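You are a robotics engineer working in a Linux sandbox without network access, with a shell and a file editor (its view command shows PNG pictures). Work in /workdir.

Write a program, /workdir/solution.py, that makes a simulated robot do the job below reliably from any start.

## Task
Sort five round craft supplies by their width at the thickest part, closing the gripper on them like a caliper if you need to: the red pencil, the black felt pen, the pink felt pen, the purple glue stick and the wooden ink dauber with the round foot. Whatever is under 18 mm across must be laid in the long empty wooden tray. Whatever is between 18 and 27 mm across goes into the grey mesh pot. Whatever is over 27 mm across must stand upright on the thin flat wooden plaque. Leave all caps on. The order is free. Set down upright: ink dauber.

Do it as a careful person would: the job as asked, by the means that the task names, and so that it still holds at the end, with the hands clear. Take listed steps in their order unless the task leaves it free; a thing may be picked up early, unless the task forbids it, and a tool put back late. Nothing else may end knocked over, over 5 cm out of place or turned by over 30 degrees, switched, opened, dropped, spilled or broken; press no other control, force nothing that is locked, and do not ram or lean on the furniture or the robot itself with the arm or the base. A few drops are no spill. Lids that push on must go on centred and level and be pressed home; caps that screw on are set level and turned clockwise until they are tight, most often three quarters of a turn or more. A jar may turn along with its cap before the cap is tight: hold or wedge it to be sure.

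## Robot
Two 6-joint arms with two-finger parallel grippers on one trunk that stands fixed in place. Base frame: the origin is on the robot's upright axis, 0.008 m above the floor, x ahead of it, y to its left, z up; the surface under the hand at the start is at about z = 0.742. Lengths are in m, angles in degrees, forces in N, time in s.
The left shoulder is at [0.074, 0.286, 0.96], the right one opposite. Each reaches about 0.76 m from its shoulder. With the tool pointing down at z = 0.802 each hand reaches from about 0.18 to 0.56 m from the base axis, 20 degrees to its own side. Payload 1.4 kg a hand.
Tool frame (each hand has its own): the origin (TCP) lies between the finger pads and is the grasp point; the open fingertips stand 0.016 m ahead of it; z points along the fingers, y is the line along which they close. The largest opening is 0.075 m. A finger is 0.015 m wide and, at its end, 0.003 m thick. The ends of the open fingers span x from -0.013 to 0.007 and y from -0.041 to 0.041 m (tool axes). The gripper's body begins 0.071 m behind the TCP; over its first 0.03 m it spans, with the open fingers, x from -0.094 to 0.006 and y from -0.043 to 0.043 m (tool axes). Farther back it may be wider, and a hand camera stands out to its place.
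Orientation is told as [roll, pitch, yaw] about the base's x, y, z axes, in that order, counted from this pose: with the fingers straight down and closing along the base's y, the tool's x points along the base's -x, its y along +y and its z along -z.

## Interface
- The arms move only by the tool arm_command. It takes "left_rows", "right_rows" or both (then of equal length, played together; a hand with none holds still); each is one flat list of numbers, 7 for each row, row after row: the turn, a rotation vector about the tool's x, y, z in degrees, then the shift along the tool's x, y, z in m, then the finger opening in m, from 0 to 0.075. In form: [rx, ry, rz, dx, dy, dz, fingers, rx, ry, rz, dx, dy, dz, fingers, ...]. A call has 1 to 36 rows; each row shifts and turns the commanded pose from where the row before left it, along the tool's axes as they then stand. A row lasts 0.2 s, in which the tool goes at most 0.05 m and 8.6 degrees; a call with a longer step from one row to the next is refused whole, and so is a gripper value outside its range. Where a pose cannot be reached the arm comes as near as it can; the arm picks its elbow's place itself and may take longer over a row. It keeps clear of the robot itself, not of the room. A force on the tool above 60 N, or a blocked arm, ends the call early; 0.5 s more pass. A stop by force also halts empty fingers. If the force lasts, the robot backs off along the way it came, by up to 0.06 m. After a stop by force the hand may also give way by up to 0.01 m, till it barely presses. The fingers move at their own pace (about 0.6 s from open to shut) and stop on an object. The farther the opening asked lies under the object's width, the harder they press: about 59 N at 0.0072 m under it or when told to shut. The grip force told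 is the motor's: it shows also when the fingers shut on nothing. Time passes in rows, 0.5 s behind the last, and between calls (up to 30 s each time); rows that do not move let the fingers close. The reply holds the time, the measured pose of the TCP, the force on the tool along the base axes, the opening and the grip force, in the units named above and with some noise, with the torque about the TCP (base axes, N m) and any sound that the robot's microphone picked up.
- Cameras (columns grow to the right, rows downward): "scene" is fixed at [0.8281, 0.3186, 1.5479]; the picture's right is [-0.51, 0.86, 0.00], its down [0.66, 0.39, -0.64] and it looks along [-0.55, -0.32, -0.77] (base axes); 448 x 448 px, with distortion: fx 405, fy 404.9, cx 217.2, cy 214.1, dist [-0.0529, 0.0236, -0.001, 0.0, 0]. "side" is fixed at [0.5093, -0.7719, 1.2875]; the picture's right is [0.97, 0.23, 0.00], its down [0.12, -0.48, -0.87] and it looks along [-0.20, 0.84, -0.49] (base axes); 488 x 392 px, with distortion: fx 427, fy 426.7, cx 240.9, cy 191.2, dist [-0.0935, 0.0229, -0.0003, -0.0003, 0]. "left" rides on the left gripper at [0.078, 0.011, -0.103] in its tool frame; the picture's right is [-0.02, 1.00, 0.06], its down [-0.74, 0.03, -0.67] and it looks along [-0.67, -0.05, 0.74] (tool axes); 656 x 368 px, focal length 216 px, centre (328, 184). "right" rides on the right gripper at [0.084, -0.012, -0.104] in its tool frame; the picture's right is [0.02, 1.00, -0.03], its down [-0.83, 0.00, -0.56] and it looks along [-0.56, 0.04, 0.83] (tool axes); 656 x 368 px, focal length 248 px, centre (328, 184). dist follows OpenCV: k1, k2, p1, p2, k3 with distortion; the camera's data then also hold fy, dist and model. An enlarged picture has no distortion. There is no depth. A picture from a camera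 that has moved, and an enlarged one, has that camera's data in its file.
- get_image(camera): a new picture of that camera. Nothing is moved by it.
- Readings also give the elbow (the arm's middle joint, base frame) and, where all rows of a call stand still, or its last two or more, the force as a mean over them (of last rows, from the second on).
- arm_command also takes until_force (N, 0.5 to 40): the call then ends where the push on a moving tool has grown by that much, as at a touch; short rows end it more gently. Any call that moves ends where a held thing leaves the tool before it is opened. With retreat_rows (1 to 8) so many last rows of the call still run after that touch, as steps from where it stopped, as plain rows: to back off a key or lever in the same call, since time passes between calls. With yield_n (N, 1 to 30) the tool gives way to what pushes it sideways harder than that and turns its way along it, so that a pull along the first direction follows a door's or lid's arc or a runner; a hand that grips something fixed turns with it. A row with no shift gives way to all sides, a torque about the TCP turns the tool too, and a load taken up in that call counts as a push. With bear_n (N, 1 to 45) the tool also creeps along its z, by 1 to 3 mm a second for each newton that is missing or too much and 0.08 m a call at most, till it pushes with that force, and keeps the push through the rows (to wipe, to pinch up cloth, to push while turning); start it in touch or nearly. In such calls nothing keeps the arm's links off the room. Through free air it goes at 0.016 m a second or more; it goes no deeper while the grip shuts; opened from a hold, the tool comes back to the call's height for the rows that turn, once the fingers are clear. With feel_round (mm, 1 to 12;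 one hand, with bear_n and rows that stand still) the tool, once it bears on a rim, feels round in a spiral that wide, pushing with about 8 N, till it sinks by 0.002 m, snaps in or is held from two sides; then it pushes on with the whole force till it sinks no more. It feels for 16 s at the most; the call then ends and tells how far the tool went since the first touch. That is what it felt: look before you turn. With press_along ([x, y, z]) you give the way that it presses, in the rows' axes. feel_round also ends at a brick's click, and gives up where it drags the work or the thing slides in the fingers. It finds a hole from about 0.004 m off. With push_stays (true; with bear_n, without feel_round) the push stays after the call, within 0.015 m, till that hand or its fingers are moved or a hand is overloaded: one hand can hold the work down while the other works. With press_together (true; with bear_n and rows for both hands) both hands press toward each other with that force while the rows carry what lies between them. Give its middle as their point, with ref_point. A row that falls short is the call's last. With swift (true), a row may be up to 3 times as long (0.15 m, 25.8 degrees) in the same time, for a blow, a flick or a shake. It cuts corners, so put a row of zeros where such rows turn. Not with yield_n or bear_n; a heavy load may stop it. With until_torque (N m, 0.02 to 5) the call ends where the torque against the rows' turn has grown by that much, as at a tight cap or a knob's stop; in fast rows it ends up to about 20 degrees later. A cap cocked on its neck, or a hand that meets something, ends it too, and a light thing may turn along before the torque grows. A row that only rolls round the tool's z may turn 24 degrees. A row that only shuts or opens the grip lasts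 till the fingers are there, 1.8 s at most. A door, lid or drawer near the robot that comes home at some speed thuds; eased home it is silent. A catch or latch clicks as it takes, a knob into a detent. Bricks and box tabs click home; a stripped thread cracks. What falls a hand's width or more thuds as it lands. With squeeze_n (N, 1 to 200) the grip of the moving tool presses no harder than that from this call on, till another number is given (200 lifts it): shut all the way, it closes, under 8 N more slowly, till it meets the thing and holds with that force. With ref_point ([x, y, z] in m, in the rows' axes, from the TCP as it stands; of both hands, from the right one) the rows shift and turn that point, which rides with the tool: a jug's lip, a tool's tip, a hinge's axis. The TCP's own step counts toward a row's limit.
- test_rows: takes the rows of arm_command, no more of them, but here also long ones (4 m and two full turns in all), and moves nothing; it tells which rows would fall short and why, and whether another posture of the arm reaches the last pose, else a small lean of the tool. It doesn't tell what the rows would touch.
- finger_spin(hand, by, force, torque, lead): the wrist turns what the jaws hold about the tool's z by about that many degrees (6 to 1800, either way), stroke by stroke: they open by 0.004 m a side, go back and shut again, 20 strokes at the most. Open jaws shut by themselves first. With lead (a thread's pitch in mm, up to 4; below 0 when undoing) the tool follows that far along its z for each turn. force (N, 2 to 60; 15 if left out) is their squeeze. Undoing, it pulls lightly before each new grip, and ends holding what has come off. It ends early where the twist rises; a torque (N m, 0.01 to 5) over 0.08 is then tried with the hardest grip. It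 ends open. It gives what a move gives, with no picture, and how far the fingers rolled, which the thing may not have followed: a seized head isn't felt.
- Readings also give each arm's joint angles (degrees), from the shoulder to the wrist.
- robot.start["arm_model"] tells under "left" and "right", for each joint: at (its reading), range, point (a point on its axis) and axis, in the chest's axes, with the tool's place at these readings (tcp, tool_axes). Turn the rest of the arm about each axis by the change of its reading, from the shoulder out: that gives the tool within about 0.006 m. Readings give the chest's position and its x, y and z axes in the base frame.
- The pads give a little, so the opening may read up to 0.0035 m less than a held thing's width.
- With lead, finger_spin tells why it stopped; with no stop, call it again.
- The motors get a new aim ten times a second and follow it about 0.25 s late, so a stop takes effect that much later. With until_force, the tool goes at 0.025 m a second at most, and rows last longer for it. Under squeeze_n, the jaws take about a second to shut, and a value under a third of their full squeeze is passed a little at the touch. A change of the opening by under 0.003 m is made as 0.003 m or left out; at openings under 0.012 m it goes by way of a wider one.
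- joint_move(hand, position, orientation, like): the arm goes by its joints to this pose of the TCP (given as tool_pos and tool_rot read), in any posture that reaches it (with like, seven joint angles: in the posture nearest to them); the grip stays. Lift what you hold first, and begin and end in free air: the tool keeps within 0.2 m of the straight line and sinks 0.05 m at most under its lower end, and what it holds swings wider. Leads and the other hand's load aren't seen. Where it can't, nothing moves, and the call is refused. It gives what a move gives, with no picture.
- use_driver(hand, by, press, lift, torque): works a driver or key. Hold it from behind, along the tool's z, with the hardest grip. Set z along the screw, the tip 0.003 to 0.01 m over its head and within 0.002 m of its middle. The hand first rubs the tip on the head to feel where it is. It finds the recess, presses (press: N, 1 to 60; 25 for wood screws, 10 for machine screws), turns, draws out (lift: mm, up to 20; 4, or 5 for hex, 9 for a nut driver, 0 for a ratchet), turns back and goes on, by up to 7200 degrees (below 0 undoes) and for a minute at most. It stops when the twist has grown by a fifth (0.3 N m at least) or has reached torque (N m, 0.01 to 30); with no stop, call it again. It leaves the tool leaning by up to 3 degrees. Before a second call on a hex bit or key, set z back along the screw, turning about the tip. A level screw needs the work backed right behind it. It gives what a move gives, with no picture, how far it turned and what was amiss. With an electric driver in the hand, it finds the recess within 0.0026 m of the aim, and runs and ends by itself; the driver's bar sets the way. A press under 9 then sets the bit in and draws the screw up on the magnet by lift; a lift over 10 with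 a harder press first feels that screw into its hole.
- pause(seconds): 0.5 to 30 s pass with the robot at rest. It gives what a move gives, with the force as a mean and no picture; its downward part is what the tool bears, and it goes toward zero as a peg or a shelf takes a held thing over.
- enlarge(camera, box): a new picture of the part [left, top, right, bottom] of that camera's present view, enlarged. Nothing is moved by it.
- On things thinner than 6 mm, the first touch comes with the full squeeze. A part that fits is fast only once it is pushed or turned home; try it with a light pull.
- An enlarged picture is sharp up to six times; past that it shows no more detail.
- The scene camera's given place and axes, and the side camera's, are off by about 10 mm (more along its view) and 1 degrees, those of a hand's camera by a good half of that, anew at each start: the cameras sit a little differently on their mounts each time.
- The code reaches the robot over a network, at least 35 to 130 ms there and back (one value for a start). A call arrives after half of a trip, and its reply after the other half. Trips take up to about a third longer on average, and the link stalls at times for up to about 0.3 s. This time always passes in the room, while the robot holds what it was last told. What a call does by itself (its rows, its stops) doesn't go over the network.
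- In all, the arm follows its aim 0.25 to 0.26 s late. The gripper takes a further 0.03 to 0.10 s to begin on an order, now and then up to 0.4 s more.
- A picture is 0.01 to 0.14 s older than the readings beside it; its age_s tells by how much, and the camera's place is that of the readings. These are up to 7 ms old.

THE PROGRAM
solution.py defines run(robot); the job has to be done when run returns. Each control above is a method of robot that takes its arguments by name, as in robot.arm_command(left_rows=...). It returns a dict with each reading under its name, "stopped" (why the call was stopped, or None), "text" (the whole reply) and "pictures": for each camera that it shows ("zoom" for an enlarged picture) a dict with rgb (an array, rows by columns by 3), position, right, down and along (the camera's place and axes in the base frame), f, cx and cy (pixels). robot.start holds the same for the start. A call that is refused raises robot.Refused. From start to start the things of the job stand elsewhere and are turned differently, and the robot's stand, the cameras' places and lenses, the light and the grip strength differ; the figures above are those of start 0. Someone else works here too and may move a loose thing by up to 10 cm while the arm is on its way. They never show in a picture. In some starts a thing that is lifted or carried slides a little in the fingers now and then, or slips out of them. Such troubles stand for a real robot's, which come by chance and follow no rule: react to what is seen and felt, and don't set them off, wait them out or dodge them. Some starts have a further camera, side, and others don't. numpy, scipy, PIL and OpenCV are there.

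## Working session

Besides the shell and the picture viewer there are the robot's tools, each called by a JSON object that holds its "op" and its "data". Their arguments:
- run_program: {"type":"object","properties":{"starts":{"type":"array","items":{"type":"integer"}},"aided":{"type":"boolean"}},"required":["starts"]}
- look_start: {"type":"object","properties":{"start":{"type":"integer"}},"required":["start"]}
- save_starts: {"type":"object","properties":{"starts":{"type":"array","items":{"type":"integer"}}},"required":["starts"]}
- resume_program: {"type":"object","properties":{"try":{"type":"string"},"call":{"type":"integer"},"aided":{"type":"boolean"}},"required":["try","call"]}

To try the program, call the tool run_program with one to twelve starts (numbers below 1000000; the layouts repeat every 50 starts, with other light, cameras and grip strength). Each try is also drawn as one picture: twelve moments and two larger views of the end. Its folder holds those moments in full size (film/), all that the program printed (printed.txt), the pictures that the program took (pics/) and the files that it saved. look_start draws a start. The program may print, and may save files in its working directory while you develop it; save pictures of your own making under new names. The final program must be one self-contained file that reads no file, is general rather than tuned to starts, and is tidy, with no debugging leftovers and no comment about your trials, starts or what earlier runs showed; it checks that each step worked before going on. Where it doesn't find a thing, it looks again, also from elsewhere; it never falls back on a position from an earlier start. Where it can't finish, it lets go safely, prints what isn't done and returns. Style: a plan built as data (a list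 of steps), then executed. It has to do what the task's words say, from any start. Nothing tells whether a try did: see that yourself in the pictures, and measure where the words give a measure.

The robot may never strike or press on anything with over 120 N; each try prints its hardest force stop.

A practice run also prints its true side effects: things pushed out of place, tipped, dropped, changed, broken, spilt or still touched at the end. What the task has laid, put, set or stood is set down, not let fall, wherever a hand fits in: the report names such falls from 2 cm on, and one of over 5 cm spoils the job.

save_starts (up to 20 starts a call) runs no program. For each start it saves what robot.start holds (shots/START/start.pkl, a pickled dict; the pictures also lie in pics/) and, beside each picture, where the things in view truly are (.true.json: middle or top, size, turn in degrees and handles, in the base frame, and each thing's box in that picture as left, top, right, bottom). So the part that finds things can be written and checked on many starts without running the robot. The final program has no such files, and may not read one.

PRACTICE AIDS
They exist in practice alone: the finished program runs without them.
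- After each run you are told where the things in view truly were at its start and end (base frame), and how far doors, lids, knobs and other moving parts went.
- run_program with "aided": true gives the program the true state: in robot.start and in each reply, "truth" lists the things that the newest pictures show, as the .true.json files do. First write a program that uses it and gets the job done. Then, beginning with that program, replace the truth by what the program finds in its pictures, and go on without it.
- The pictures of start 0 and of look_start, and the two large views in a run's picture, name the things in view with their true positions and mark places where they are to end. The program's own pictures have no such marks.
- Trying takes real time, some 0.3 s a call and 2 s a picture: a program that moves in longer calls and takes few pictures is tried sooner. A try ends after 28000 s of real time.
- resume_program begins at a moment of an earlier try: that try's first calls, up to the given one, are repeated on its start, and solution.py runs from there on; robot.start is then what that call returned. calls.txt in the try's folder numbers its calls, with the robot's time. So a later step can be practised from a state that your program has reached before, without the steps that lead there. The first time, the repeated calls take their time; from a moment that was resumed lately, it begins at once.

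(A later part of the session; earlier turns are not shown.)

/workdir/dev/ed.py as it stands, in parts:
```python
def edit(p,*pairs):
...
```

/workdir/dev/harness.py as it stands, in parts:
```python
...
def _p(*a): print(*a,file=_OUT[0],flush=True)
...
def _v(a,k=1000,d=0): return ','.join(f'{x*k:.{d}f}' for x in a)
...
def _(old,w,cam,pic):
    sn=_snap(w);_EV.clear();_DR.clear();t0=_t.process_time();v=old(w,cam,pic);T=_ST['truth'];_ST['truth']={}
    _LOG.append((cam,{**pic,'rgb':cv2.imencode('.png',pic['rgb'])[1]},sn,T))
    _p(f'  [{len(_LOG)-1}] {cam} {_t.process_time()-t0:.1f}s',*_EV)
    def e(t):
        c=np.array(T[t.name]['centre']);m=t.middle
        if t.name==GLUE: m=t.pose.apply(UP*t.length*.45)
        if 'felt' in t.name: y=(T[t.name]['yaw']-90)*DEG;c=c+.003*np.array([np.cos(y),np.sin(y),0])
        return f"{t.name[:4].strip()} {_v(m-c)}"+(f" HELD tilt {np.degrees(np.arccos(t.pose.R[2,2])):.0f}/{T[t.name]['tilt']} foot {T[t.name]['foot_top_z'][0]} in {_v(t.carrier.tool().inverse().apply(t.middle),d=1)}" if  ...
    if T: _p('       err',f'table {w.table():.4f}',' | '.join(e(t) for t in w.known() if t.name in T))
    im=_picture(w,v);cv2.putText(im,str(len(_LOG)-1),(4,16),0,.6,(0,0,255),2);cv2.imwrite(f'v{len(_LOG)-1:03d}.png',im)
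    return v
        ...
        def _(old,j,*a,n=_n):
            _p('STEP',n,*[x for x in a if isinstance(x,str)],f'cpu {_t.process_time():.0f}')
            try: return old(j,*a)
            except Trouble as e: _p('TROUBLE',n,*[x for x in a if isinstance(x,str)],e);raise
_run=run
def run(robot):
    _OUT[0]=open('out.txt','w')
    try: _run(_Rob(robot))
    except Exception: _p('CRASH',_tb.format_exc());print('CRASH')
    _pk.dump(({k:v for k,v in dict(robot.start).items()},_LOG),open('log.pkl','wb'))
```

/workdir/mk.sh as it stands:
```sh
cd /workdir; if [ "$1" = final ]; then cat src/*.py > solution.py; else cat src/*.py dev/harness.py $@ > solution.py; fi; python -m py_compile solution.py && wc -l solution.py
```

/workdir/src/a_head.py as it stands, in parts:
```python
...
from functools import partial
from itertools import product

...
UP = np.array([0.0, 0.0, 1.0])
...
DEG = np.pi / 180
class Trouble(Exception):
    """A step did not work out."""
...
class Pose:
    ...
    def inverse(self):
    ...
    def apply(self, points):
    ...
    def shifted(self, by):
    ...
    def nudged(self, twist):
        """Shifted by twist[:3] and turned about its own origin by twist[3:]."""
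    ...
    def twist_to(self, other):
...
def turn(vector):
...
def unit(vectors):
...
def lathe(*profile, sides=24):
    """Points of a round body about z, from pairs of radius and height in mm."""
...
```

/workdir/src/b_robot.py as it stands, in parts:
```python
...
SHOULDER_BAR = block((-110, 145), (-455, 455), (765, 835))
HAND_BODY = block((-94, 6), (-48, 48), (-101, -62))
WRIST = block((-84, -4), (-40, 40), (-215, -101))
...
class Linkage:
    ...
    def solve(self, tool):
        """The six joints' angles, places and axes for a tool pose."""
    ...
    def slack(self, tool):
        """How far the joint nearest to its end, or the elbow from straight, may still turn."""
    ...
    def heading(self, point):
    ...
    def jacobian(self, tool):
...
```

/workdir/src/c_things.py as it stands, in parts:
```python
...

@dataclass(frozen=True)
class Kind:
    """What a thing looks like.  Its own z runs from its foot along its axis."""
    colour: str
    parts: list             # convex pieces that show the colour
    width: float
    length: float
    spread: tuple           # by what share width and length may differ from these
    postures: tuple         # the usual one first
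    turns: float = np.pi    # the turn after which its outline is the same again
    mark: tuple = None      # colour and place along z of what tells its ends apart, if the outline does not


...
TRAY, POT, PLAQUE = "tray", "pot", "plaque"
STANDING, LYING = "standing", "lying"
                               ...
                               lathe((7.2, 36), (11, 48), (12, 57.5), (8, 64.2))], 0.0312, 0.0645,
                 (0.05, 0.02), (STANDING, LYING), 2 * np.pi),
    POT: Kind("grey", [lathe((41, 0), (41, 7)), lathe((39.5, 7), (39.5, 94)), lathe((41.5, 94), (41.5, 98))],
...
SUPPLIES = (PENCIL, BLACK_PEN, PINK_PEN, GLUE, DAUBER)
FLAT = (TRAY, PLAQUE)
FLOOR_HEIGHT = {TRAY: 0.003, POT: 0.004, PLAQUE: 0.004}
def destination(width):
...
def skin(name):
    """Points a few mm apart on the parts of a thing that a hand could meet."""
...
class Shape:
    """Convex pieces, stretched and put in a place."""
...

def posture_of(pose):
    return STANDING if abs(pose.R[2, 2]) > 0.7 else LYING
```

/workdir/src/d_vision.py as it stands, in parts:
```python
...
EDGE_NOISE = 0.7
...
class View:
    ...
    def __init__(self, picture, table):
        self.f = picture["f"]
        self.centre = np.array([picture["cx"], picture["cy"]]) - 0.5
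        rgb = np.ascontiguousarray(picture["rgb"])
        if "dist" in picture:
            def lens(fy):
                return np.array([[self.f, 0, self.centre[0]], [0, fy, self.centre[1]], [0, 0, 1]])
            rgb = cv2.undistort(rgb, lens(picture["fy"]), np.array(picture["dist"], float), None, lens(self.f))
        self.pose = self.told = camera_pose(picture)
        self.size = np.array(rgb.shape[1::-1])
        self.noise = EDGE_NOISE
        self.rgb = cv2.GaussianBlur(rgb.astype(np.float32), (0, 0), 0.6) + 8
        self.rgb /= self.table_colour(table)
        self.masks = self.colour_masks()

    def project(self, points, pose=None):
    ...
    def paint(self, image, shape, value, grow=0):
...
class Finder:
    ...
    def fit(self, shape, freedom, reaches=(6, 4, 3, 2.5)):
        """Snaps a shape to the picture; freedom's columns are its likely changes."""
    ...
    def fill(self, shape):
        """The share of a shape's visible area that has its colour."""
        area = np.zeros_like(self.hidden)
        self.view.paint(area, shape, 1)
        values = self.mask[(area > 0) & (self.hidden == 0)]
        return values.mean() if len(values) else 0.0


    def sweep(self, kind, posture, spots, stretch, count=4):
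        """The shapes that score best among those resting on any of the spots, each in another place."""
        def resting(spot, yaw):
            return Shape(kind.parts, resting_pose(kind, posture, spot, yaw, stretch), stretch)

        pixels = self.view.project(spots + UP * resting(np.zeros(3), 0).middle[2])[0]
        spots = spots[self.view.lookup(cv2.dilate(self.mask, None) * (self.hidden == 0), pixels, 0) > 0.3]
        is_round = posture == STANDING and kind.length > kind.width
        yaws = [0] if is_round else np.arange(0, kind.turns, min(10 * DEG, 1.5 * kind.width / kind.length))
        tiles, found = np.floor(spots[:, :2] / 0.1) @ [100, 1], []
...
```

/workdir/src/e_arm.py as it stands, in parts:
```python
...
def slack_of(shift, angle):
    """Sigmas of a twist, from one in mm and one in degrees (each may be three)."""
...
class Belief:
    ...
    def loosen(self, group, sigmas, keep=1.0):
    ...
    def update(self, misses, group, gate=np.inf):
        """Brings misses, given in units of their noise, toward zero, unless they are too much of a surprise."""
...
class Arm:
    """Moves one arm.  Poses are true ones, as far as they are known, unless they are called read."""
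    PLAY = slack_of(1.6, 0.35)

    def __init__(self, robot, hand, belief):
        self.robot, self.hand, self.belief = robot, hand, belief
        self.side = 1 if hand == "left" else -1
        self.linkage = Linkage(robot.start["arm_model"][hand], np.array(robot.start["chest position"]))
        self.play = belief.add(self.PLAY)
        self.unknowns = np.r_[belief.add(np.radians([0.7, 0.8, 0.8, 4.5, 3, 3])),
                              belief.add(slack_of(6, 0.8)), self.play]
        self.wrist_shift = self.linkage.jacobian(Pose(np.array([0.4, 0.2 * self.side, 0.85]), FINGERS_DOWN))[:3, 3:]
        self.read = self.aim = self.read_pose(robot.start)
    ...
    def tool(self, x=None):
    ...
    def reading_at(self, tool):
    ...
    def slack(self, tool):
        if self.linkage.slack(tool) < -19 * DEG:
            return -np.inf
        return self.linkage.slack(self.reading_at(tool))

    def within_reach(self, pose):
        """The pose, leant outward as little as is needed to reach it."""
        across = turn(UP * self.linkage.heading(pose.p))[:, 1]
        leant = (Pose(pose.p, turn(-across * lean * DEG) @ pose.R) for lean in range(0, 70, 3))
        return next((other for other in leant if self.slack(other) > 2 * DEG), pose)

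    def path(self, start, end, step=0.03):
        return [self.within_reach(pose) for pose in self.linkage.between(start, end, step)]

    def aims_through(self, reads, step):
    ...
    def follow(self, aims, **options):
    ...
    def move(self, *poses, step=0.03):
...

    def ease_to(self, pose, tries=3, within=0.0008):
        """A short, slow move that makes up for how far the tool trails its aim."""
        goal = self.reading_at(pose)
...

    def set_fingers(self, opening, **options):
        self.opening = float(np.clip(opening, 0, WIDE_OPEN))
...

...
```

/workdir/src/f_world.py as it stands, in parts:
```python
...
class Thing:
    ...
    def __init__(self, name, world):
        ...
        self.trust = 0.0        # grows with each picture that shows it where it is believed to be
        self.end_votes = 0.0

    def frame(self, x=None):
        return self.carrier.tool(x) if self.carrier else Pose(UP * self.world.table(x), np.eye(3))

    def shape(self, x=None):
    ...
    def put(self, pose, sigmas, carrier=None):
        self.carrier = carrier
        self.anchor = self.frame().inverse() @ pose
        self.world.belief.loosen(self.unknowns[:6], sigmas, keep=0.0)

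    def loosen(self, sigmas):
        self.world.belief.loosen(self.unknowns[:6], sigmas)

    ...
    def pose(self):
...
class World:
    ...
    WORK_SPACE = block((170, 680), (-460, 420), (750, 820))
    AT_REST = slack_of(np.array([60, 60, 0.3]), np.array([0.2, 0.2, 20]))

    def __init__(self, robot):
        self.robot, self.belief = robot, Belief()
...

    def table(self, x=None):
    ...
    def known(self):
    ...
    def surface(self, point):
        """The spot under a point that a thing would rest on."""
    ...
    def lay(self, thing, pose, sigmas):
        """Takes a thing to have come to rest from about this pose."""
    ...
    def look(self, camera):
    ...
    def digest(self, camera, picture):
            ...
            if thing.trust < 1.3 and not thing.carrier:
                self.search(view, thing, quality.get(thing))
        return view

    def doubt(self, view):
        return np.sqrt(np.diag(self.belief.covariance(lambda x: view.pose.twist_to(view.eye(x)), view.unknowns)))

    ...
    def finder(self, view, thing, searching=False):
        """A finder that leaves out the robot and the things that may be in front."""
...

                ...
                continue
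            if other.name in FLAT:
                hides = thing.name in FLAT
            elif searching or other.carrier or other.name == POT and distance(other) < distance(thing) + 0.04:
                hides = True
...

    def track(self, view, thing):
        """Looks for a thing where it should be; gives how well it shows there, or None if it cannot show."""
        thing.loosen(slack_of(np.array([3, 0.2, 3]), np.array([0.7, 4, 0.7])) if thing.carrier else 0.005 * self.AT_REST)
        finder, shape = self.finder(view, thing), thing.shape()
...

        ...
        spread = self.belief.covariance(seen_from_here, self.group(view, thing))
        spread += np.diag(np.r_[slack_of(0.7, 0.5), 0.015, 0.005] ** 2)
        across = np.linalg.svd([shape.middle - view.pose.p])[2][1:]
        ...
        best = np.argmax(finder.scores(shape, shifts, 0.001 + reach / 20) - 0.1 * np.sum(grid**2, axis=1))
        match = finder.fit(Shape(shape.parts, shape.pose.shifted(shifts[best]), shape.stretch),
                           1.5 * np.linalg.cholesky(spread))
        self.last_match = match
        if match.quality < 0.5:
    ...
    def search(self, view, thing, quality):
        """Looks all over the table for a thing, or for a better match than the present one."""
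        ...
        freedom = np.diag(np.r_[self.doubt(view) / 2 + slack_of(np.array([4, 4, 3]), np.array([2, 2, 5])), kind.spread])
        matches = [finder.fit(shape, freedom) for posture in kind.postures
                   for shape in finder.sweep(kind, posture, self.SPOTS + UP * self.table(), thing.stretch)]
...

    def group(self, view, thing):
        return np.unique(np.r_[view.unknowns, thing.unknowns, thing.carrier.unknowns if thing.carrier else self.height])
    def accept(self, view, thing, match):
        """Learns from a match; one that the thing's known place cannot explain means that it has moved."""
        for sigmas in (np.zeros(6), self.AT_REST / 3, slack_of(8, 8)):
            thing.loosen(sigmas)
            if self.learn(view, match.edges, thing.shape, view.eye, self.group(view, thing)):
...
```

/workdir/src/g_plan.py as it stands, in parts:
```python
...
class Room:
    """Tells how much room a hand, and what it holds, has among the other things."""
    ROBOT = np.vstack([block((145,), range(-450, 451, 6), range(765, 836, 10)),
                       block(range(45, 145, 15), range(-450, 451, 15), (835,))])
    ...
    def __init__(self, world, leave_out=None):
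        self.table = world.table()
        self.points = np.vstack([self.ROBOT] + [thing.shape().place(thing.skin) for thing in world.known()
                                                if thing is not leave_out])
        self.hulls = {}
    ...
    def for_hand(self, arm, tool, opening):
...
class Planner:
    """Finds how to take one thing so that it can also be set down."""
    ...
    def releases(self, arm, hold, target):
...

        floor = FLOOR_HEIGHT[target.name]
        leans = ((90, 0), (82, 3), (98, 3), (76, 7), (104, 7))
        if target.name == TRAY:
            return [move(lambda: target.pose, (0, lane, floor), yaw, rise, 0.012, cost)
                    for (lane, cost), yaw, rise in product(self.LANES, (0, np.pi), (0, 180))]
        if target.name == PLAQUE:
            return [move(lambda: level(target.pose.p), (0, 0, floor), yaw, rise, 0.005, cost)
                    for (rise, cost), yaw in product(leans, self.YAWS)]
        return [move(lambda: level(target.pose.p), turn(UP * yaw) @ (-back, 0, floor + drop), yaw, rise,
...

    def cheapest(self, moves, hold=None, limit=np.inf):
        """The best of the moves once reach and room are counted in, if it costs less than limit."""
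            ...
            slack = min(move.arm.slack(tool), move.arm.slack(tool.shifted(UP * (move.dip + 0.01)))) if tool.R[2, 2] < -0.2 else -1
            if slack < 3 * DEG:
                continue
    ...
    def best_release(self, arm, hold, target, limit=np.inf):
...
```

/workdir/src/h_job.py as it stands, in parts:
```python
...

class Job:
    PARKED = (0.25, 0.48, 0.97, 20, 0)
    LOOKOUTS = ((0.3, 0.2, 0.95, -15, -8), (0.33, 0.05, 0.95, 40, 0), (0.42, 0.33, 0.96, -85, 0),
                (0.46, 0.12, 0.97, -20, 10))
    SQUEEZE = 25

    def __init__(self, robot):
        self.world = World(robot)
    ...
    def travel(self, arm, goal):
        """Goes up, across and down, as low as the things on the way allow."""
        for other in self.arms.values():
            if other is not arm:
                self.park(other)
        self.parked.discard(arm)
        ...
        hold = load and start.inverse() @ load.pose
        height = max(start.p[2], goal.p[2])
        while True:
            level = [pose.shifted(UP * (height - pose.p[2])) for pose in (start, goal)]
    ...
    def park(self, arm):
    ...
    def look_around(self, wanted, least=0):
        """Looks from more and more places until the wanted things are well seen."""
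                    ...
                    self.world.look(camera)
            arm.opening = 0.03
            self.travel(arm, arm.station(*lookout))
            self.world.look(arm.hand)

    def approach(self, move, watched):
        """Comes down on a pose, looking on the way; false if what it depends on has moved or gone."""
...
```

```bash
cd /workdir && cat > /tmp/e.py <<'E'
exec(open('/workdir/dev/ed.py').read())
edit('src/b_robot.py',
("HAND_BODY =","CAMERA_LIMIT = (0.187, 0.857)    # a hand's camera has to stay ahead of this x or above this z to clear the bar\nHAND_BODY ="))
edit('src/e_arm.py',
("    PLAY = slack_of(1.6, 0.35)\n","    PLAY = slack_of(1.6, 0.35)\n    FRICTION = np.radians([0.18, 0.52, 0.42, 0.33, 0.3, 0.27])     # by how much a moving joint trails its aim\n"),
("        return self.linkage.slack(self.reading_at(tool))\n",
"""        read = self.reading_at(tool)
        return min(self.linkage.slack(read), max(read.apply(self.mount.p)[::2] - CAMERA_LIMIT) / 0.06)
"""),
(("    def within_reach","    def path"),'''    def within_reach(self, pose):
        """The pose, leant as little as is needed to reach it."""
        across = turn(UP * self.linkage.heading(pose.p))[:, 1]
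        leant = (Pose(pose.p, turn(-across * lean * DEG) @ pose.R) for lean in sorted(range(-20, 70, 2), key=abs))
        return next((other for other in leant if self.slack(other) > 2 * DEG), pose)

'''),
(("    def ease_to","    def set_fingers"),'''    def ease_to(self, pose, tries, within=0.0015):
        """A short, slow move that makes up for the joints' friction."""
        goal = self.reading_at(self.within_reach(pose))
        slopes = self.linkage.jacobian(goal)
        for attempt in range(tries):
            rest = self.read.twist_to(goal)
            if np.linalg.norm(rest * [0.8, 0.8, 1, 0.04, 0.04, 0.04]) < within:
                break
            ways = np.clip(np.linalg.solve(slopes, rest) / (0.2 * DEG), -1, 1)
            self.follow(self.aims_through([goal.nudged(slopes @ (self.FRICTION * ways) * (1 + 0.2 * attempt))], 0.01))

'''))
edit('src/c_things.py',
("    mark: tuple = None ","    grip: float = 1.0       # its width where it is gripped, as a share of that at the thickest part\n    halo: tuple = ()        # room round it that is free of its colour, unlike that round a lookalike\n    mark: tuple = None "),
("(STANDING, LYING), 2 * np.pi),","(STANDING, LYING), 2 * np.pi, grip=0.75, halo=(lathe((28, 8), (28, 20)),)),"),
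("\n\n\n\ndef posture_of","\n\n\ndef posture_of"))
edit('src/d_vision.py',
("        self.noise = EDGE_NOISE\n","        self.noise = EDGE_NOISE\n        self.eye = self.unknowns = self.robot = None    # the pose from the unknowns; these; where the robot shows\n"),
("""        return values.mean() if len(values) else 0.0

""",'''        return values.mean() if len(values) else 0.0

    def spill(self, shape, halo, others):
        """The share of the halo round a shape that has its colour without belonging to other shapes."""
        area = np.zeros_like(self.hidden)
        self.view.paint(area, Shape(halo, shape.pose), 1)
        self.view.paint(area, shape, 0, 1)
        size = np.count_nonzero(area)
        for other in others:
            self.view.paint(area, other, 0, 2)
        return self.mask[(area > 0) & (self.hidden == 0)].sum() / max(size, 1)
'''))
edit('src/f_world.py',
("        self.end_votes = 0.0\n\n    def frame","        self.end_votes = 0.0\n        self.in_pot = False\n\n    def frame"),
("        self.carrier = carrier\n        self.anchor","        self.carrier, self.in_pot = carrier, False\n        self.anchor"),
("    def loosen(self, sigmas):\n        self.world","    def stow(self):\n        self.anchor = self.carrier = None\n        self.in_pot = True\n\n    def loosen(self, sigmas):\n        self.world"),
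("    AT_REST = slack_of(np.array([60, 60, 0.3]), np.array([0.2, 0.2, 20]))\n",
 "    AT_REST = slack_of(np.array([60, 60, 0.3]), np.array([0.2, 0.2, 20]))\n    IN_HAND = slack_of(np.array([4, 0.3, 4]), np.array([1, 6, 1]))\n"),
("""                self.search(view, thing, quality.get(thing))
""","""                self.search(view, thing, quality.get(thing))
        self.look_into_pot(view)
"""),
("    def doubt(self, view):",'''    def look_into_pot(self, view):
        """The mesh breaks up the outline of what is in the pot, so that is told by its colour alone."""
        pot = self.things[POT]
        for thing in map(self.things.get, SUPPLIES):
            if pot.trust < 0.5 or destination(thing.width) != POT or not (thing.in_pot or thing.trust <= 0):
                continue
            area = np.zeros_like(view.robot)
            view.paint(area, pot.shape(), 1)
            values = view.masks[thing.kind.colour][area > view.robot]
            pixel = (view.project(pot.middle)[1] / view.f) ** 2
            self.last_pot = values.sum() * pixel, len(values) * pixel
            if values.sum() * pixel > 0.25 * thing.width**2 and not thing.carrier:
                thing.stow()
                thing.trust = min(2.0, max(thing.trust, 0) + 0.6)
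            elif len(values) * pixel > pot.width * pot.length:
                thing.trust -= 0.4

    def doubt(self, view):'''),
("""            if other.name in FLAT:
                hides = thing.name in FLAT
""","""            if thing.carrier:
                hides = other.kind.colour in thing.kind.colour or np.linalg.norm(other.middle - thing.middle) < 0.03
            elif other.name in FLAT:
                hides = thing.name in FLAT
"""),
("        thing.loosen(slack_of(np.array([3, 0.2, 3]), np.array([0.7, 4, 0.7])) if thing.carrier else 0.005 * self.AT_REST)",
 "        thing.loosen(0.1 * self.IN_HAND if thing.carrier else 0.005 * self.AT_REST)"),
("np.diag(np.r_[slack_of(0.7, 0.5), 0.015, 0.005] ** 2)","np.diag(np.r_[slack_of(3, 4) if thing.carrier else slack_of(0.7, 0.5), 0.015, 0.005] ** 2)"),
("""        match = finder.fit(Shape(shape.parts, shape.pose.shifted(shifts[best]), shape.stretch),
                           1.5 * np.linalg.cholesky(spread))
""","""        match = self.match(finder, thing, Shape(shape.parts, shape.pose.shifted(shifts[best]), shape.stretch),
                           1.5 * np.linalg.cholesky(spread))
"""),
("matches = [finder.fit(shape, freedom) for","matches = [self.match(finder, thing, shape, freedom) for"),
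("    def group(self, view, thing):",'''    def match(self, finder, thing, shape, freedom):
        match = finder.fit(shape, freedom)
        if thing.kind.halo and not thing.carrier:
            others = [other.shape() for other in self.known() if other is not thing]
            match.quality -= 1.5 * finder.spill(match.shape, thing.kind.halo, others)
        return match

    def group(self, view, thing):'''),
("""        for sigmas in (np.zeros(6), self.AT_REST / 3, slack_of(8, 8)):
""","""        changes = (self.IN_HAND if thing.carrier else self.AT_REST / 3, slack_of(8, 8))
        for sigmas in (np.zeros(6), *(changes if match.quality > 0.7 else ())):
"""))
edit('src/g_plan.py',
(("    ROBOT = np","    PLENTY"),""),
("""np.vstack([self.ROBOT] + [thing.shape().place(thing.skin) for thing in world.known()
                                                if thing is not leave_out])""","""np.vstack([np.zeros((0, 3))] + [thing.shape().place(thing.skin) for thing in world.known()
                                                      if thing is not leave_out])"""),
("""        floor = FLOOR_HEIGHT[target.name]
        leans = ((90, 0), (82, 3), (98, 3), (76, 7), (104, 7))
""","""        leans = ((90, 0), (82, 3), (98, 3), (76, 7), (104, 7))
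        if target is None:
            rises = leans[:3] + ((0, 6), (180, 6)) if self.stands else ((0, 0), (180, 0))
            return [move(partial(level, spot), (0, 0, 0), 0, rise, 0.01, cost + 20 * np.hypot(spot[0] - 0.4, spot[1]))
                    for spot, (rise, cost) in product(self.free_spots(), rises)]
        floor = FLOOR_HEIGHT[target.name]
"""),
("    def cheapest(",'''    def free_spots(self):
        """Spots on the bare table, between the things on it."""
        places = [thing.middle for thing in self.world.known() if not thing.carrier]
        spots = [self.world.surface((one + other + third) / 3) for one, other, third in combinations(places, 3)]
        return [spot for spot in spots if spot[2] <= self.world.table()]

    def cheapest('''),
("if slack < 3 * DEG:","if slack < 4 * DEG:"))
edit('src/a_head.py',("import product","import combinations, product"))
edit('src/h_job.py',
("class Job:\n",'''@dataclass(frozen=True)
class Step:
    action: str
    supplies: tuple = ()


class Job:
'''),
("        height = max(start.p[2], goal.p[2])\n","        height = max(start.p[2], goal.p[2], 0 if load else room.table + 0.15)\n"),
(("    def approach",None),'''    def approach(self, move, thing, watched):
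        """Comes down on a pose, looking on the way; false if what it depends on has moved or gone."""
        def room_at(pose):
            return Room(self.world, thing).for_hand(arm, pose, move.opening)

        arm, planned = move.arm, move.tool()
        above, needed = planned.shifted(UP * (move.dip + (0.03 if thing.carrier else 0.08))), room_at(planned)
        self.travel(arm, above)
        for height, tries in ((move.dip + 0.01, 1), (0, 1), (0, 3)):
            self.world.look(arm.hand)
            change = np.linalg.norm(planned.twist_to(move.tool()) / slack_of(15, 12)) if watched.anchor else np.inf
            if watched.trust < 1 or change > 1 or room_at(move.tool()) < min(needed, 0.01) - 0.006:
                arm.move(above, step=0.012)
                return False
            arm.ease_to(move.tool().shifted(UP * height), tries)
        return True

    def in_place(self, thing):
        target = self.target(thing)
        if thing.carrier or min(thing.trust, target.trust) < 1:
            return False
        if thing.in_pot or target.name == POT:
            return thing.in_pot
        ends = target.pose.inverse().apply(thing.pose.apply(np.outer([0, thing.length], UP)))
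        margins = target.skin.max(axis=0)[:2] - np.abs(ends[:, :2])
        if target.name == TRAY:
            return margins.min() > 0
        return thing.pose.R[2, 2] > 0.97 and margins[0].min() > 0.4 * thing.width

    def unsorted(self):
        return [name for name in SUPPLIES if not self.in_place(self.things[name])]

    def best_grasp(self, thing, target):
        seen = thing.anchor and thing.trust > 1 and (target is None or target.trust > 1)
        return Planner(self.world, thing).best_grasp(target) if seen else None

    def plan(self):
        """The steps for all that is not in its place yet, the easiest thing first."""
        def effort(name):
            grasp = self.best_grasp(self.things[name], self.target(self.things[name]))
            return grasp.cost if grasp else np.inf

        return [Step(action, (name,)) for name in sorted(self.unsorted(), key=effort)
                for action in ("pick", "measure", "lift", "place", "check")]

    def execute(self, plan):
        """Runs the steps; when one fails, the hands let go and the other steps for that supply are left out."""
        failed = set()
        for step in plan:
            if failed.isdisjoint(step.supplies):
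                try:
                    getattr(self, step.action)(*map(self.things.get, step.supplies))
                except (Trouble, self.world.robot.Refused) as trouble:
                    print(step.action, *step.supplies, "failed:", trouble)
                    failed.update(step.supplies)
                    if step.action != "let_go":
                        self.execute([Step("let_go")])

    def survey(self):
        for thing in self.things.values():
            thing.trust = min(thing.trust, 0.6)
        self.look_around(self.things.values(), least=2)

    def pick(self, thing):
        for _ in range(4):
            self.look_around([thing, self.target(thing)])
            if self.in_place(thing) or min(thing.trust, self.target(thing).trust) < 1:
                raise Trouble("it is in its place already" if self.in_place(thing) else "it or its place is not found")
            grasp = self.best_grasp(thing, self.target(thing)) or self.best_grasp(thing, None)
            if not grasp:
                raise Trouble("no hand can take it there")
            grasp.arm.opening = grasp.opening
            if self.approach(grasp, thing, thing):
                break
        else:
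            raise Trouble("it does not stay where it was seen")
        arm = grasp.arm
        arm.set_fingers(0, squeeze_n=self.SQUEEZE)
        hold = arm.tool().inverse() @ thing.pose
        axes = turn(np.cross(hold.R[:, 2], unit(hold.R[:, 2] * [1, 0, 1]))) @ hold.R
        thing.put(arm.tool() @ Pose(hold.p * [1, 0, 1], axes), slack_of(np.array([1, 0.7, 1]), 1.5), arm)

    def measure(self, thing):
        """Reads the fingers like a caliper, and joins that with the width that the pictures gave."""
        gap, size = thing.carrier.gap, thing.unknowns[6:7]
        if abs(gap - thing.kind.grip * thing.width) > 0.0045:
            raise Trouble("the fingers did not close on it")
        self.world.belief.update(lambda x: (thing.kind.grip * thing.kind.width * np.exp(x[size]) - gap) / 0.001, size)
        print(f"{thing.name}: {thing.width * 1000:.1f} mm across, belongs to the {destination(thing.width)}")

    def lift(self, thing):
        arm = thing.carrier
        arm.move(arm.tool().shifted(UP * 0.03), step=0.01)
        self.world.look(arm.hand)
        if arm.gap < 0.4 * thing.kind.grip * thing.width:
            raise Trouble("it did not come along")

    def place(self, thing):
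        self.set_down(thing, self.target(thing))

    def set_down(self, thing, target):
        arm = thing.carrier
        for _ in range(4):
            if target and target.trust < 1:
                self.look_around([target])
            release = Planner(self.world, thing).best_release(arm, lambda: arm.tool().inverse() @ thing.pose, target)
            if not release:
                raise Trouble("there is no room to set it down")
            if self.approach(release, thing, target):
                break
        else:
            raise Trouble("its place does not stay where it was seen")
        self.release(thing, release.opening)
        if target and target.name == POT:
            thing.stow()

    def release(self, thing, opening):
        arm = thing.carrier
        self.world.lay(thing, thing.pose, slack_of(np.array([5, 5, 0.5]), np.array([0.5, 0.5, 4])))
        thing.trust = min(thing.trust, 0.6)
        arm.set_fingers(max(opening, arm.gap + 0.008))
        arm.move(arm.tool().shifted(UP * 0.08), step=0.012)

    def check(self, thing):
        for arm in set(self.arms.values()) - self.parked:
            self.world.look(arm.hand)
        if not self.in_place(thing):
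            raise Trouble("it is not seen in its place")

    def let_go(self):
        """Sets what is still held on the bare table, and takes note of what has been lost."""
        for thing in self.things.values():
            if thing.carrier and thing.carrier.gap < 0.003:
                thing.trust = 0.0
                self.release(thing, 0.03)
            elif thing.carrier and thing.shape().place(thing.skin)[:, 2].min() < self.world.table() + 0.008:
                self.release(thing, thing.width + 0.012)
            elif thing.carrier:
                self.set_down(thing, None)

    def clear_hands(self):
        for arm in self.arms.values():
            self.park(arm)


def run(robot):
    job = Job(robot)
    job.execute([Step("survey")])
    for _ in range(Job.ROUNDS):
        if job.unsorted():
            job.execute(job.plan() + [Step("survey")])
    job.execute([Step("let_go"), Step("clear_hands")])
    print("Not done: " + ", ".join(job.unsorted()) if job.unsorted() else "All five supplies are sorted.")
'''),
("    SQUEEZE = 25\n","    SQUEEZE = 25\n    ROUNDS = 5\n"),
("""            change = np.linalg.norm(planned.twist_to(move.tool()) / slack_of(15, 12)) if watched.anchor else np.inf
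            if watched.trust < 1 or change > 1 or room_at(move.tool()) < min(needed, 0.01) - 0.006:
""","""            if (watched and (watched.trust < 1 or watched.in_pot)
                    or np.linalg.norm(planned.twist_to(move.tool()) / slack_of(15, 12)) > 1
                    or room_at(move.tool()) < min(needed, 0.01) - 0.006):
"""),
("""            arm.opening = 0.03
            self.travel""","""            arm.opening = arm.opening and 0.03
            self.travel"""),
("""                for other in self.arms.values():
                    self.park(other)
                for camera""","""                self.clear_hands()
                for camera"""))
edit('dev/harness.py',
("""            _p('STEP',n,*[x for x in a if isinstance(x,str)],f'cpu {_t.process_time():.0f}')""","""            _p('STEP',n,*[x.name for x in a],f'cpu {_t.process_time():.0f}')"""),
("_p('TROUBLE',n,*[x for x in a if isinstance(x,str)],e)","_p('TROUBLE',n,*[x.name for x in a],e)"),
("    _p(f'  [{len(_LOG)-1}] {cam}","    if vars(w).get('last_pot'): _EV.append('inpot '+_v(w.last_pot,1e4,1));w.last_pot=None\n    _p(f'  [{len(_LOG)-1}] {cam}"),
("_run=run\n","_run=run\nimport builtins as _b\ndef print(*a,**k):\n    if 'file' in k: _b.print(*a,**k)\n    else: _p('PRINT',*a)\n"),
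(";print('CRASH')",";_b.print('CRASH')"))
E
python /tmp/e.py && sh mk.sh
cat > dev/s.sh <<'E'
# summary of the latest (or given) run
cd /workdir/runs; r=${1:-$(ls | tail -1 | cut -c1-3)}
for d in $(ls -d ${r}_start* | sort -t t -k3 -n); do echo "== $d $(grep '^    #' $d/out.txt | tail -1 | awk '{print $1,$2}') $(grep -o 'glue stick: [0-9.]*' $d/out.txt| head -1)"; grep -n -E "TROUBLE|CRASH|Error|PRINT Not|thud|-> False" $d/out.txt | cut -c1-${2:-170} | head -${3:-8}; done
E
```

```text
1418 solution.py
```

{"op": "run_program", "data": {"starts": [1,2,3,4,5,6], "aided": true}}

```text
start 1: the program ran to its end; ended at 321 s after 164 calls; force stops 0; side effects: none; picture: runs/010_start1/film.png
truly, at the start (base frame, m): black felt pen middle [0.267, 0.263, 0.749], turned -90.0 degrees; pencil tray top [0.327, 0.156, 0.746], turned 12.0 degrees; pink felt pen middle [0.256, -0.027, 0.749], turned -90.0 degrees; red pencil middle [0.359, -0.127, 0.747], turned -118.0 degrees; ink dauber middle [0.427, -0.112, 0.776], turned -157.0 degrees; plaque 2 face top [0.516, -0.164, 0.747], turned -126.0 degrees; glue stick middle [0.456, -0.254, 0.785], turned -91.0 degrees; pen pot top [0.51, -0.009, 0.747], turned -95.0 degrees; glue stick cap middle [0.456, -0.254, 0.825], turned -91.0 degrees; black felt pen cap middle [0.217, 0.263, 0.749], turned -90.0 degrees; pencil tray middle [0.327, 0.156, 0.749], turned 12.0 degrees; pink felt pen cap middle [0.205, -0.027, 0.749], turned -90.0 degrees; wooden plaque middle [0.516, -0.164, 0.745], turned -126.0 degrees; pen pot middle [0.51, -0.009, 0.792], turned -95.0 degrees; crumpled pink paper ball middle [0.547, -0.344, 0.757], turned -96.0 degrees; rubber stamp middle [0.608, -0.285, 0.78],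 turned -121.0 degrees
truly, at the end (base frame, m): black felt pen middle [0.33, 0.158, 0.752], turned -78.0 degrees; pencil tray top [0.327, 0.155, 0.746], turned 12.0 degrees; pink felt pen middle [0.333, 0.123, 0.752], turned -78.0 degrees; red pencil middle [0.321, 0.19, 0.75], turned -168.0 degrees; ink dauber middle [0.515, -0.164, 0.78], turned 173.0 degrees; plaque 2 face top [0.516, -0.164, 0.747], turned -126.0 degrees; glue stick middle [0.508, -0.01, 0.789], turned 39.0 degrees; pen pot top [0.51, -0.009, 0.747], turned -95.0 degrees; crumpled green paper ball middle [0.438, 0.688, 0.756], turned -44.0 degrees; crumpled pink paper ball middle [0.547, -0.344, 0.757], turned -96.0 degrees; black felt pen cap middle [0.28, 0.147, 0.752], turned -78.0 degrees; pencil tray middle [0.327, 0.155, 0.749], turned 12.0 degrees; pink felt pen cap middle [0.284, 0.113, 0.752], turned -78.0 degrees; lilac blossom paper middle [0.622, 0.401, 0.745], its own corners [[0.658, 0.476, 0.743], [0.658, 0.326, 0.743], [0.658, 0.326, 0.744], [0.658, 0.476, 0.744]], 51% lying open; red paper vase middle [0.632, 0.586, 0.766], turned -130.0 degrees
truly, parts that move: ink pad lid turns from 0 (shut) to 120 (open) degrees: -0 at the start, -0 to -0 on the way, -0 at the end; sharpener crank turns from 0 (shut) to 360 (open) degrees: 0 at the start, 0 to 0 on the way, 0 at the end

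start 2: the program ran to its end; ended at 222 s after 125 calls; force stops 0; side effects: none; picture: runs/010_start2/film.png
truly, at the start (base frame, m): black felt pen middle [0.29, 0.181, 0.748], turned -97.0 degrees; pencil tray top [0.314, 0.009, 0.745], turned -28.0 degrees; pink felt pen middle [0.247, -0.106, 0.748], turned -97.0 degrees; red pencil middle [0.274, -0.326, 0.746], turned 74.0 degrees; ink dauber middle [0.364, -0.388, 0.774], turned -137.0 degrees; plaque 2 face top [0.464, -0.275, 0.746], turned -148.0 degrees; glue stick middle [0.38, -0.196, 0.783], turned -85.0 degrees; pen pot top [0.498, -0.102, 0.746], turned 23.0 degrees; glue stick cap middle [0.38, -0.196, 0.821], turned -85.0 degrees; black felt pen cap middle [0.24, 0.186, 0.748], turned -97.0 degrees; crumpled pink paper ball middle [0.42, -0.444, 0.755], turned -119.0 degrees; wooden plaque middle [0.464, -0.275, 0.744], turned -148.0 degrees; pink felt pen cap middle [0.197, -0.1, 0.748], turned -97.0 degrees; pen pot middle [0.498, -0.102, 0.791], turned 23.0 degrees; pencil tray middle [0.314, 0.009, 0.748], turned -28.0 degrees; rubber stamp middle [0.628, -0.383, 0.779], turned -134.0 degrees
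truly, at the end (base frame, m): black felt pen middle [0.313, 0.009, 0.751], turned -118.0 degrees; pencil tray top [0.314, 0.009, 0.745], turned -28.0 degrees; pink felt pen middle [0.332, 0.039, 0.751], turned -119.0 degrees; red pencil middle [0.296, -0.023, 0.749], turned 151.0 degrees; ink dauber middle [0.462, -0.275, 0.778], turned -117.0 degrees; plaque 2 face top [0.464, -0.275, 0.746], turned -148.0 degrees; glue stick middle [0.5, -0.101, 0.787], turned -98.0 degrees; pen pot top [0.498, -0.102, 0.746], turned 23.0 degrees; crumpled pink paper ball middle [0.42, -0.444, 0.755], turned -119.0 degrees; wooden plaque middle [0.464, -0.275, 0.744], turned -148.0 degrees; crumpled green paper ball middle [0.558, 0.646, 0.756], turned -120.0 degrees; sharpener crank middle [0.635, -0.527, 0.796], turned to 0.0 degrees (shut 0.0, open 360.0); shavings tray middle [0.629, -0.476, 0.767], turned -97.0 degrees; rubber stamp middle [0.628, -0.383, 0.779], turned -134.0 degrees
truly, parts that move: sharpener crank turns from 0 (shut) to 360 (open) degrees: 0 at the start, 0 to 0 on the way, 0 at the end; ink pad lid turns from 0 (shut) to 120 (open) degrees: -0 at the start, -0 to -0 on the way, -0 at the end

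start 3: the program ran to its end; ended at 236 s after 130 calls; force stops 0; side effects: none; picture: runs/010_start3/film.png
truly, at the start (base frame, m): black felt pen middle [0.313, 0.226, 0.75], turned -93.0 degrees; pencil tray top [0.37, 0.09, 0.747], turned 142.0 degrees; pink felt pen middle [0.289, -0.063, 0.75], turned -93.0 degrees; red pencil middle [0.341, -0.207, 0.748], turned -75.0 degrees; ink dauber middle [0.387, -0.205, 0.777], turned -154.0 degrees; plaque 2 face top [0.542, -0.282, 0.748], turned -133.0 degrees; glue stick middle [0.435, -0.18, 0.782], turned -77.0 degrees; pen pot top [0.472, -0.091, 0.748], turned -87.0 degrees; glue stick cap middle [0.435, -0.18, 0.817], turned -77.0 degrees; black felt pen cap middle [0.263, 0.229, 0.75], turned -93.0 degrees; pink felt pen cap middle [0.239, -0.06, 0.75], turned -93.0 degrees; pen pot middle [0.472, -0.091, 0.793], turned -87.0 degrees; pencil tray middle [0.37, 0.09, 0.75], turned 142.0 degrees; wooden plaque middle [0.542, -0.282, 0.746], turned -133.0 degrees
truly, at the end (base frame, m): black felt pen middle [0.35, 0.062, 0.753], turned -128.0 degrees; pencil tray top [0.37, 0.09, 0.747], turned 142.0 degrees; pink felt pen middle [0.371, 0.087, 0.753], turned -128.0 degrees; red pencil middle [0.39, 0.116, 0.751], turned -39.0 degrees; ink dauber middle [0.542, -0.283, 0.781], turned 172.0 degrees; plaque 2 face top [0.542, -0.282, 0.748], turned -133.0 degrees; glue stick middle [0.47, -0.094, 0.786], turned -8.0 degrees; pen pot top [0.472, -0.091, 0.748], turned -87.0 degrees; wooden plaque middle [0.542, -0.282, 0.746], turned -133.0 degrees; crumpled pink paper ball middle [0.603, -0.385, 0.758], turned -91.0 degrees; pink felt pen cap middle [0.332, 0.118,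 0.753], turned -128.0 degrees; crumpled green paper ball middle [0.567, 0.667, 0.757], turned -93.0 degrees; black felt pen cap middle [0.31, 0.093, 0.753], turned -128.0 degrees
truly, parts that move: ink pad lid turns from 0 (shut) to 120 (open) degrees: -0 at the start, -0 to -0 on the way, -0 at the end

start 4: the program ran to its end; ended at 241 s after 124 calls; force stops 0; side effects: none; picture: runs/010_start4/film.png
truly, at the start (base frame, m): black felt pen middle [0.317, 0.184, 0.746], turned -96.0 degrees; pencil tray top [0.413, 0.057, 0.743], turned 175.0 degrees; pink felt pen middle [0.276, -0.104, 0.746], turned -96.0 degrees; red pencil middle [0.378, -0.191, 0.744], turned 96.0 degrees; ink dauber middle [0.443, -0.191, 0.773], turned -151.0 degrees; plaque 2 face top [0.494, -0.324, 0.744], turned 124.0 degrees; glue stick middle [0.443, -0.336, 0.778], turned -80.0 degrees; pen pot top [0.55, -0.127, 0.745], turned 94.0 degrees; glue stick cap middle [0.443, -0.336, 0.813], turned -80.0 degrees; black felt pen cap middle [0.266, 0.189, 0.746], turned -96.0 degrees; pink felt pen cap middle [0.226, -0.098, 0.746], turned -96.0 degrees; crumpled pink paper ball middle [0.458, -0.417, 0.754], turned -150.0 degrees; wooden plaque middle [0.494, -0.324, 0.742], turned 124.0 degrees; pencil tray middle [0.413, 0.057, 0.746], turned 175.0 degrees; pen pot middle [0.55, -0.127, 0.792], turned 94.0 degrees; rubber stamp middle [0.608, -0.403, 0.777], turned -141.0 degrees
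truly, at the end (base frame, m): black felt pen middle [0.417, 0.057, 0.749], turned -95.0 degrees; pencil tray top [0.413, 0.057, 0.743], turned 175.0 degrees; pink felt pen middle [0.418, 0.091, 0.749], turned -95.0 degrees; red pencil middle [0.41, 0.022, 0.747], turned 175.0 degrees; ink dauber middle [0.491, -0.324, 0.777], turned -170.0 degrees; plaque 2 face top [0.494, -0.324, 0.744], turned 124.0 degrees; glue stick middle [0.546, -0.129, 0.782], turned -55.0 degrees; pen pot top [0.55, -0.127, 0.745], turned 94.0 degrees; crumpled pink paper ball middle [0.458, -0.417, 0.754], turned -150.0 degrees; wooden plaque middle [0.494, -0.324, 0.742], turned 124.0 degrees; rubber stamp middle [0.608, -0.403, 0.777], turned -141.0 degrees
truly, parts that move: ink pad lid turns from 0 (shut) to 120 (open) degrees: -0 at the start, -0 to -0 on the way, -0 at the end; sharpener crank turns from 0 (shut) to 360 (open) degrees: 0 at the start, 0 to 0 on the way, 0 at the end

start 5: the program ran to its end; ended at 363 s after 167 calls; force stops 0; side effects: none; picture: runs/010_start5/film.png
truly, at the start (base frame, m): black felt pen middle [0.265, 0.244, 0.747], turned -94.0 degrees; pencil tray top [0.319, 0.085, 0.744], turned 178.0 degrees; pink felt pen middle [0.234, -0.044, 0.747], turned -94.0 degrees; red pencil middle [0.318, -0.183, 0.744], turned -9.0 degrees; ink dauber middle [0.3, -0.336, 0.773], turned -30.0 degrees; plaque 2 face top [0.468, -0.223, 0.745], turned 148.0 degrees; glue stick middle [0.397, -0.139, 0.778], turned -101.0 degrees; pen pot top [0.517, -0.029, 0.745], turned -101.0 degrees; glue stick cap middle [0.397, -0.139, 0.812], turned -101.0 degrees; black felt pen cap middle [0.214, 0.248, 0.747], turned -94.0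 degrees; wooden plaque middle [0.468, -0.223, 0.743], turned 148.0 degrees; pencil tray middle [0.319, 0.085, 0.747], turned 178.0 degrees; crumpled pink paper ball middle [0.48, -0.393, 0.753], turned -38.0 degrees; rubber stamp middle [0.551, -0.274, 0.778], turned -114.0 degrees; pink felt pen cap middle [0.184, -0.041, 0.747], turned -94.0 degrees; pen pot middle [0.517, -0.029, 0.788], turned -101.0 degrees
truly, at the end (base frame, m): black felt pen middle [0.323, 0.089, 0.75], turned -93.0 degrees; pencil tray top [0.319, 0.084, 0.744], turned 178.0 degrees; pink felt pen middle [0.234, -0.044, 0.747], turned -94.0 degrees; red pencil middle [0.314, 0.05, 0.747], turned -2.0 degrees; ink dauber middle [0.467, -0.223, 0.777], turned -11.0 degrees; plaque 2 face top [0.468, -0.223, 0.745], turned 148.0 degrees; glue stick middle [0.513, -0.027, 0.781], turned -96.0 degrees; pen pot top [0.517, -0.029, 0.745], turned -101.0 degrees; crumpled pink paper ball middle [0.48, -0.393, 0.753], turned -38.0 degrees; crumpled green paper ball middle [0.528, 0.679, 0.755], turned -94.0 degrees; wooden plaque middle [0.468, -0.223, 0.743], turned 148.0 degrees; rubber stamp middle [0.551, -0.274, 0.778], turned -114.0 degrees; black felt pen cap middle [0.272, 0.092, 0.75], turned -93.0 degrees; red paper vase middle [0.639, 0.57, 0.763], turned -35.0 degrees; shavings tray middle [0.632, -0.397, 0.766], turned -94.0 degrees
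truly, parts that move: sharpener crank turns from 0 (shut) to 360 (open) degrees: 0 at the start, 0 to 0 on the way, 0 at the end; ink pad lid turns from 0 (shut) to 120 (open) degrees: -0 at the start, -0 to -0 on the way, -0 at the end

start 6: the program ran to its end; ended at 351 s after 159 calls; force stops 0; side effects: none; picture: runs/010_start6/film.png
truly, at the start (base frame, m): black felt pen middle [0.256, 0.284, 0.75], turned -87.0 degrees; pencil tray top [0.359, 0.16, 0.747], turned -25.0 degrees; pink felt pen middle [0.259, -0.007, 0.75], turned -87.0 degrees; red pencil middle [0.35, -0.168, 0.747], turned -29.0 degrees; ink dauber middle [0.425, -0.116, 0.776], turned 97.0 degrees; plaque 2 face top [0.505, -0.044, 0.748], turned 159.0 degrees; glue stick middle [0.451, -0.197, 0.783], turned -72.0 degrees; pen pot top [0.404, -0.01, 0.748], turned 6.0 degrees; pink felt pen cap middle [0.209, -0.009, 0.75], turned -87.0 degrees; glue stick cap middle [0.451, -0.197, 0.82], turned -72.0 degrees; pencil tray middle [0.359, 0.16, 0.75], turned -25.0 degrees; pen pot middle [0.404, -0.01, 0.79], turned 6.0 degrees; black felt pen cap middle [0.205, 0.281, 0.75], turned -87.0 degrees; wooden plaque middle [0.505, -0.044, 0.746], turned 159.0 degrees; crumpled pink paper ball middle [0.499, -0.239, 0.758], turned -99.0 degrees; bone folder middle [0.589, 0.177, 0.747], turned -60.0 degrees
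truly, at the end (base frame, m): black felt pen middle [0.363, 0.16, 0.753], turned -115.0 degrees; pencil tray top [0.359, 0.16, 0.747], turned -25.0 degrees; pink felt pen middle [0.259, -0.007, 0.75], turned -87.0 degrees; red pencil middle [0.344, 0.127, 0.75], turned 155.0 degrees; ink dauber middle [0.505, -0.044, 0.78], turned 100.0 degrees; plaque 2 face top [0.505, -0.044, 0.748], turned 159.0 degrees; glue stick middle [0.395, -0.009, 0.787], turned -89.0 degrees; pen pot top [0.404, -0.01, 0.748], turned 6.0 degrees; crumpled green paper ball middle [0.418, 0.7, 0.757], turned -101.0 degrees; black felt pen cap middle [0.317, 0.181, 0.753], turned -115.0 degrees; pencil tray middle [0.359, 0.16, 0.75], turned -25.0 degrees; crumpled pink paper ball middle [0.499, -0.239, 0.758], turned -99.0 degrees; cotton swab middle [0.598, 0.605, 0.788], turned -46.0 degrees; cotton swab middle [0.597, 0.61, 0.784], turned -71.0 degrees; cotton swab middle [0.599, 0.61, 0.784], turned -115.0 degrees; cotton swab middle [0.602, 0.605, 0.783], turned -154.0 degrees
truly, parts that move: ink pad lid turns from 0 (shut) to 120 (open) degrees: -0 at the start, -0 to -0 on the way, -0 at the end
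```

```bash
cd /workdir && sh dev/s.sh
```

```text
== 010_start1 #164 321s glue stick: 25.9
57:TROUBLE check ink dauber it is not seen in its place
83:TROUBLE place glue stick the right arm stopped: stopped in row 5 (right hand): the held thing left the tool; the commanded pose is now the measured one
== 010_start2 #125 222s glue stick: 25.2
== 010_start3 #130 236s glue stick: 23.0
== 010_start4 #124 241s glue stick: 23.1
194:  -> False -10.8,-2.8,131.7,4.9,-13.9,-0.1
== 010_start5 #167 363s glue stick: 22.7
61:TROUBLE pick pink felt pen the left arm stopped: out of reach
207:TROUBLE pick pink felt pen the left arm stopped: out of reach
232:TROUBLE pick pink felt pen the left arm stopped: out of reach
257:TROUBLE pick pink felt pen the left arm stopped: out of reach
282:TROUBLE pick pink felt pen the left arm stopped: out of reach
301:PRINT Not done: pink felt pen
== 010_start6 #159 351s glue stick: 24.0
96:TROUBLE pick pink felt pen the left arm stopped: out of reach
199:TROUBLE pick pink felt pen the left arm stopped: out of reach
224:TROUBLE pick pink felt pen the left arm stopped: out of reach
249:TROUBLE pick pink felt pen the left arm stopped: out of reach
274:TROUBLE pick pink felt pen the left arm stopped: out of reach
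293:PRINT Not done: pink felt pen
```

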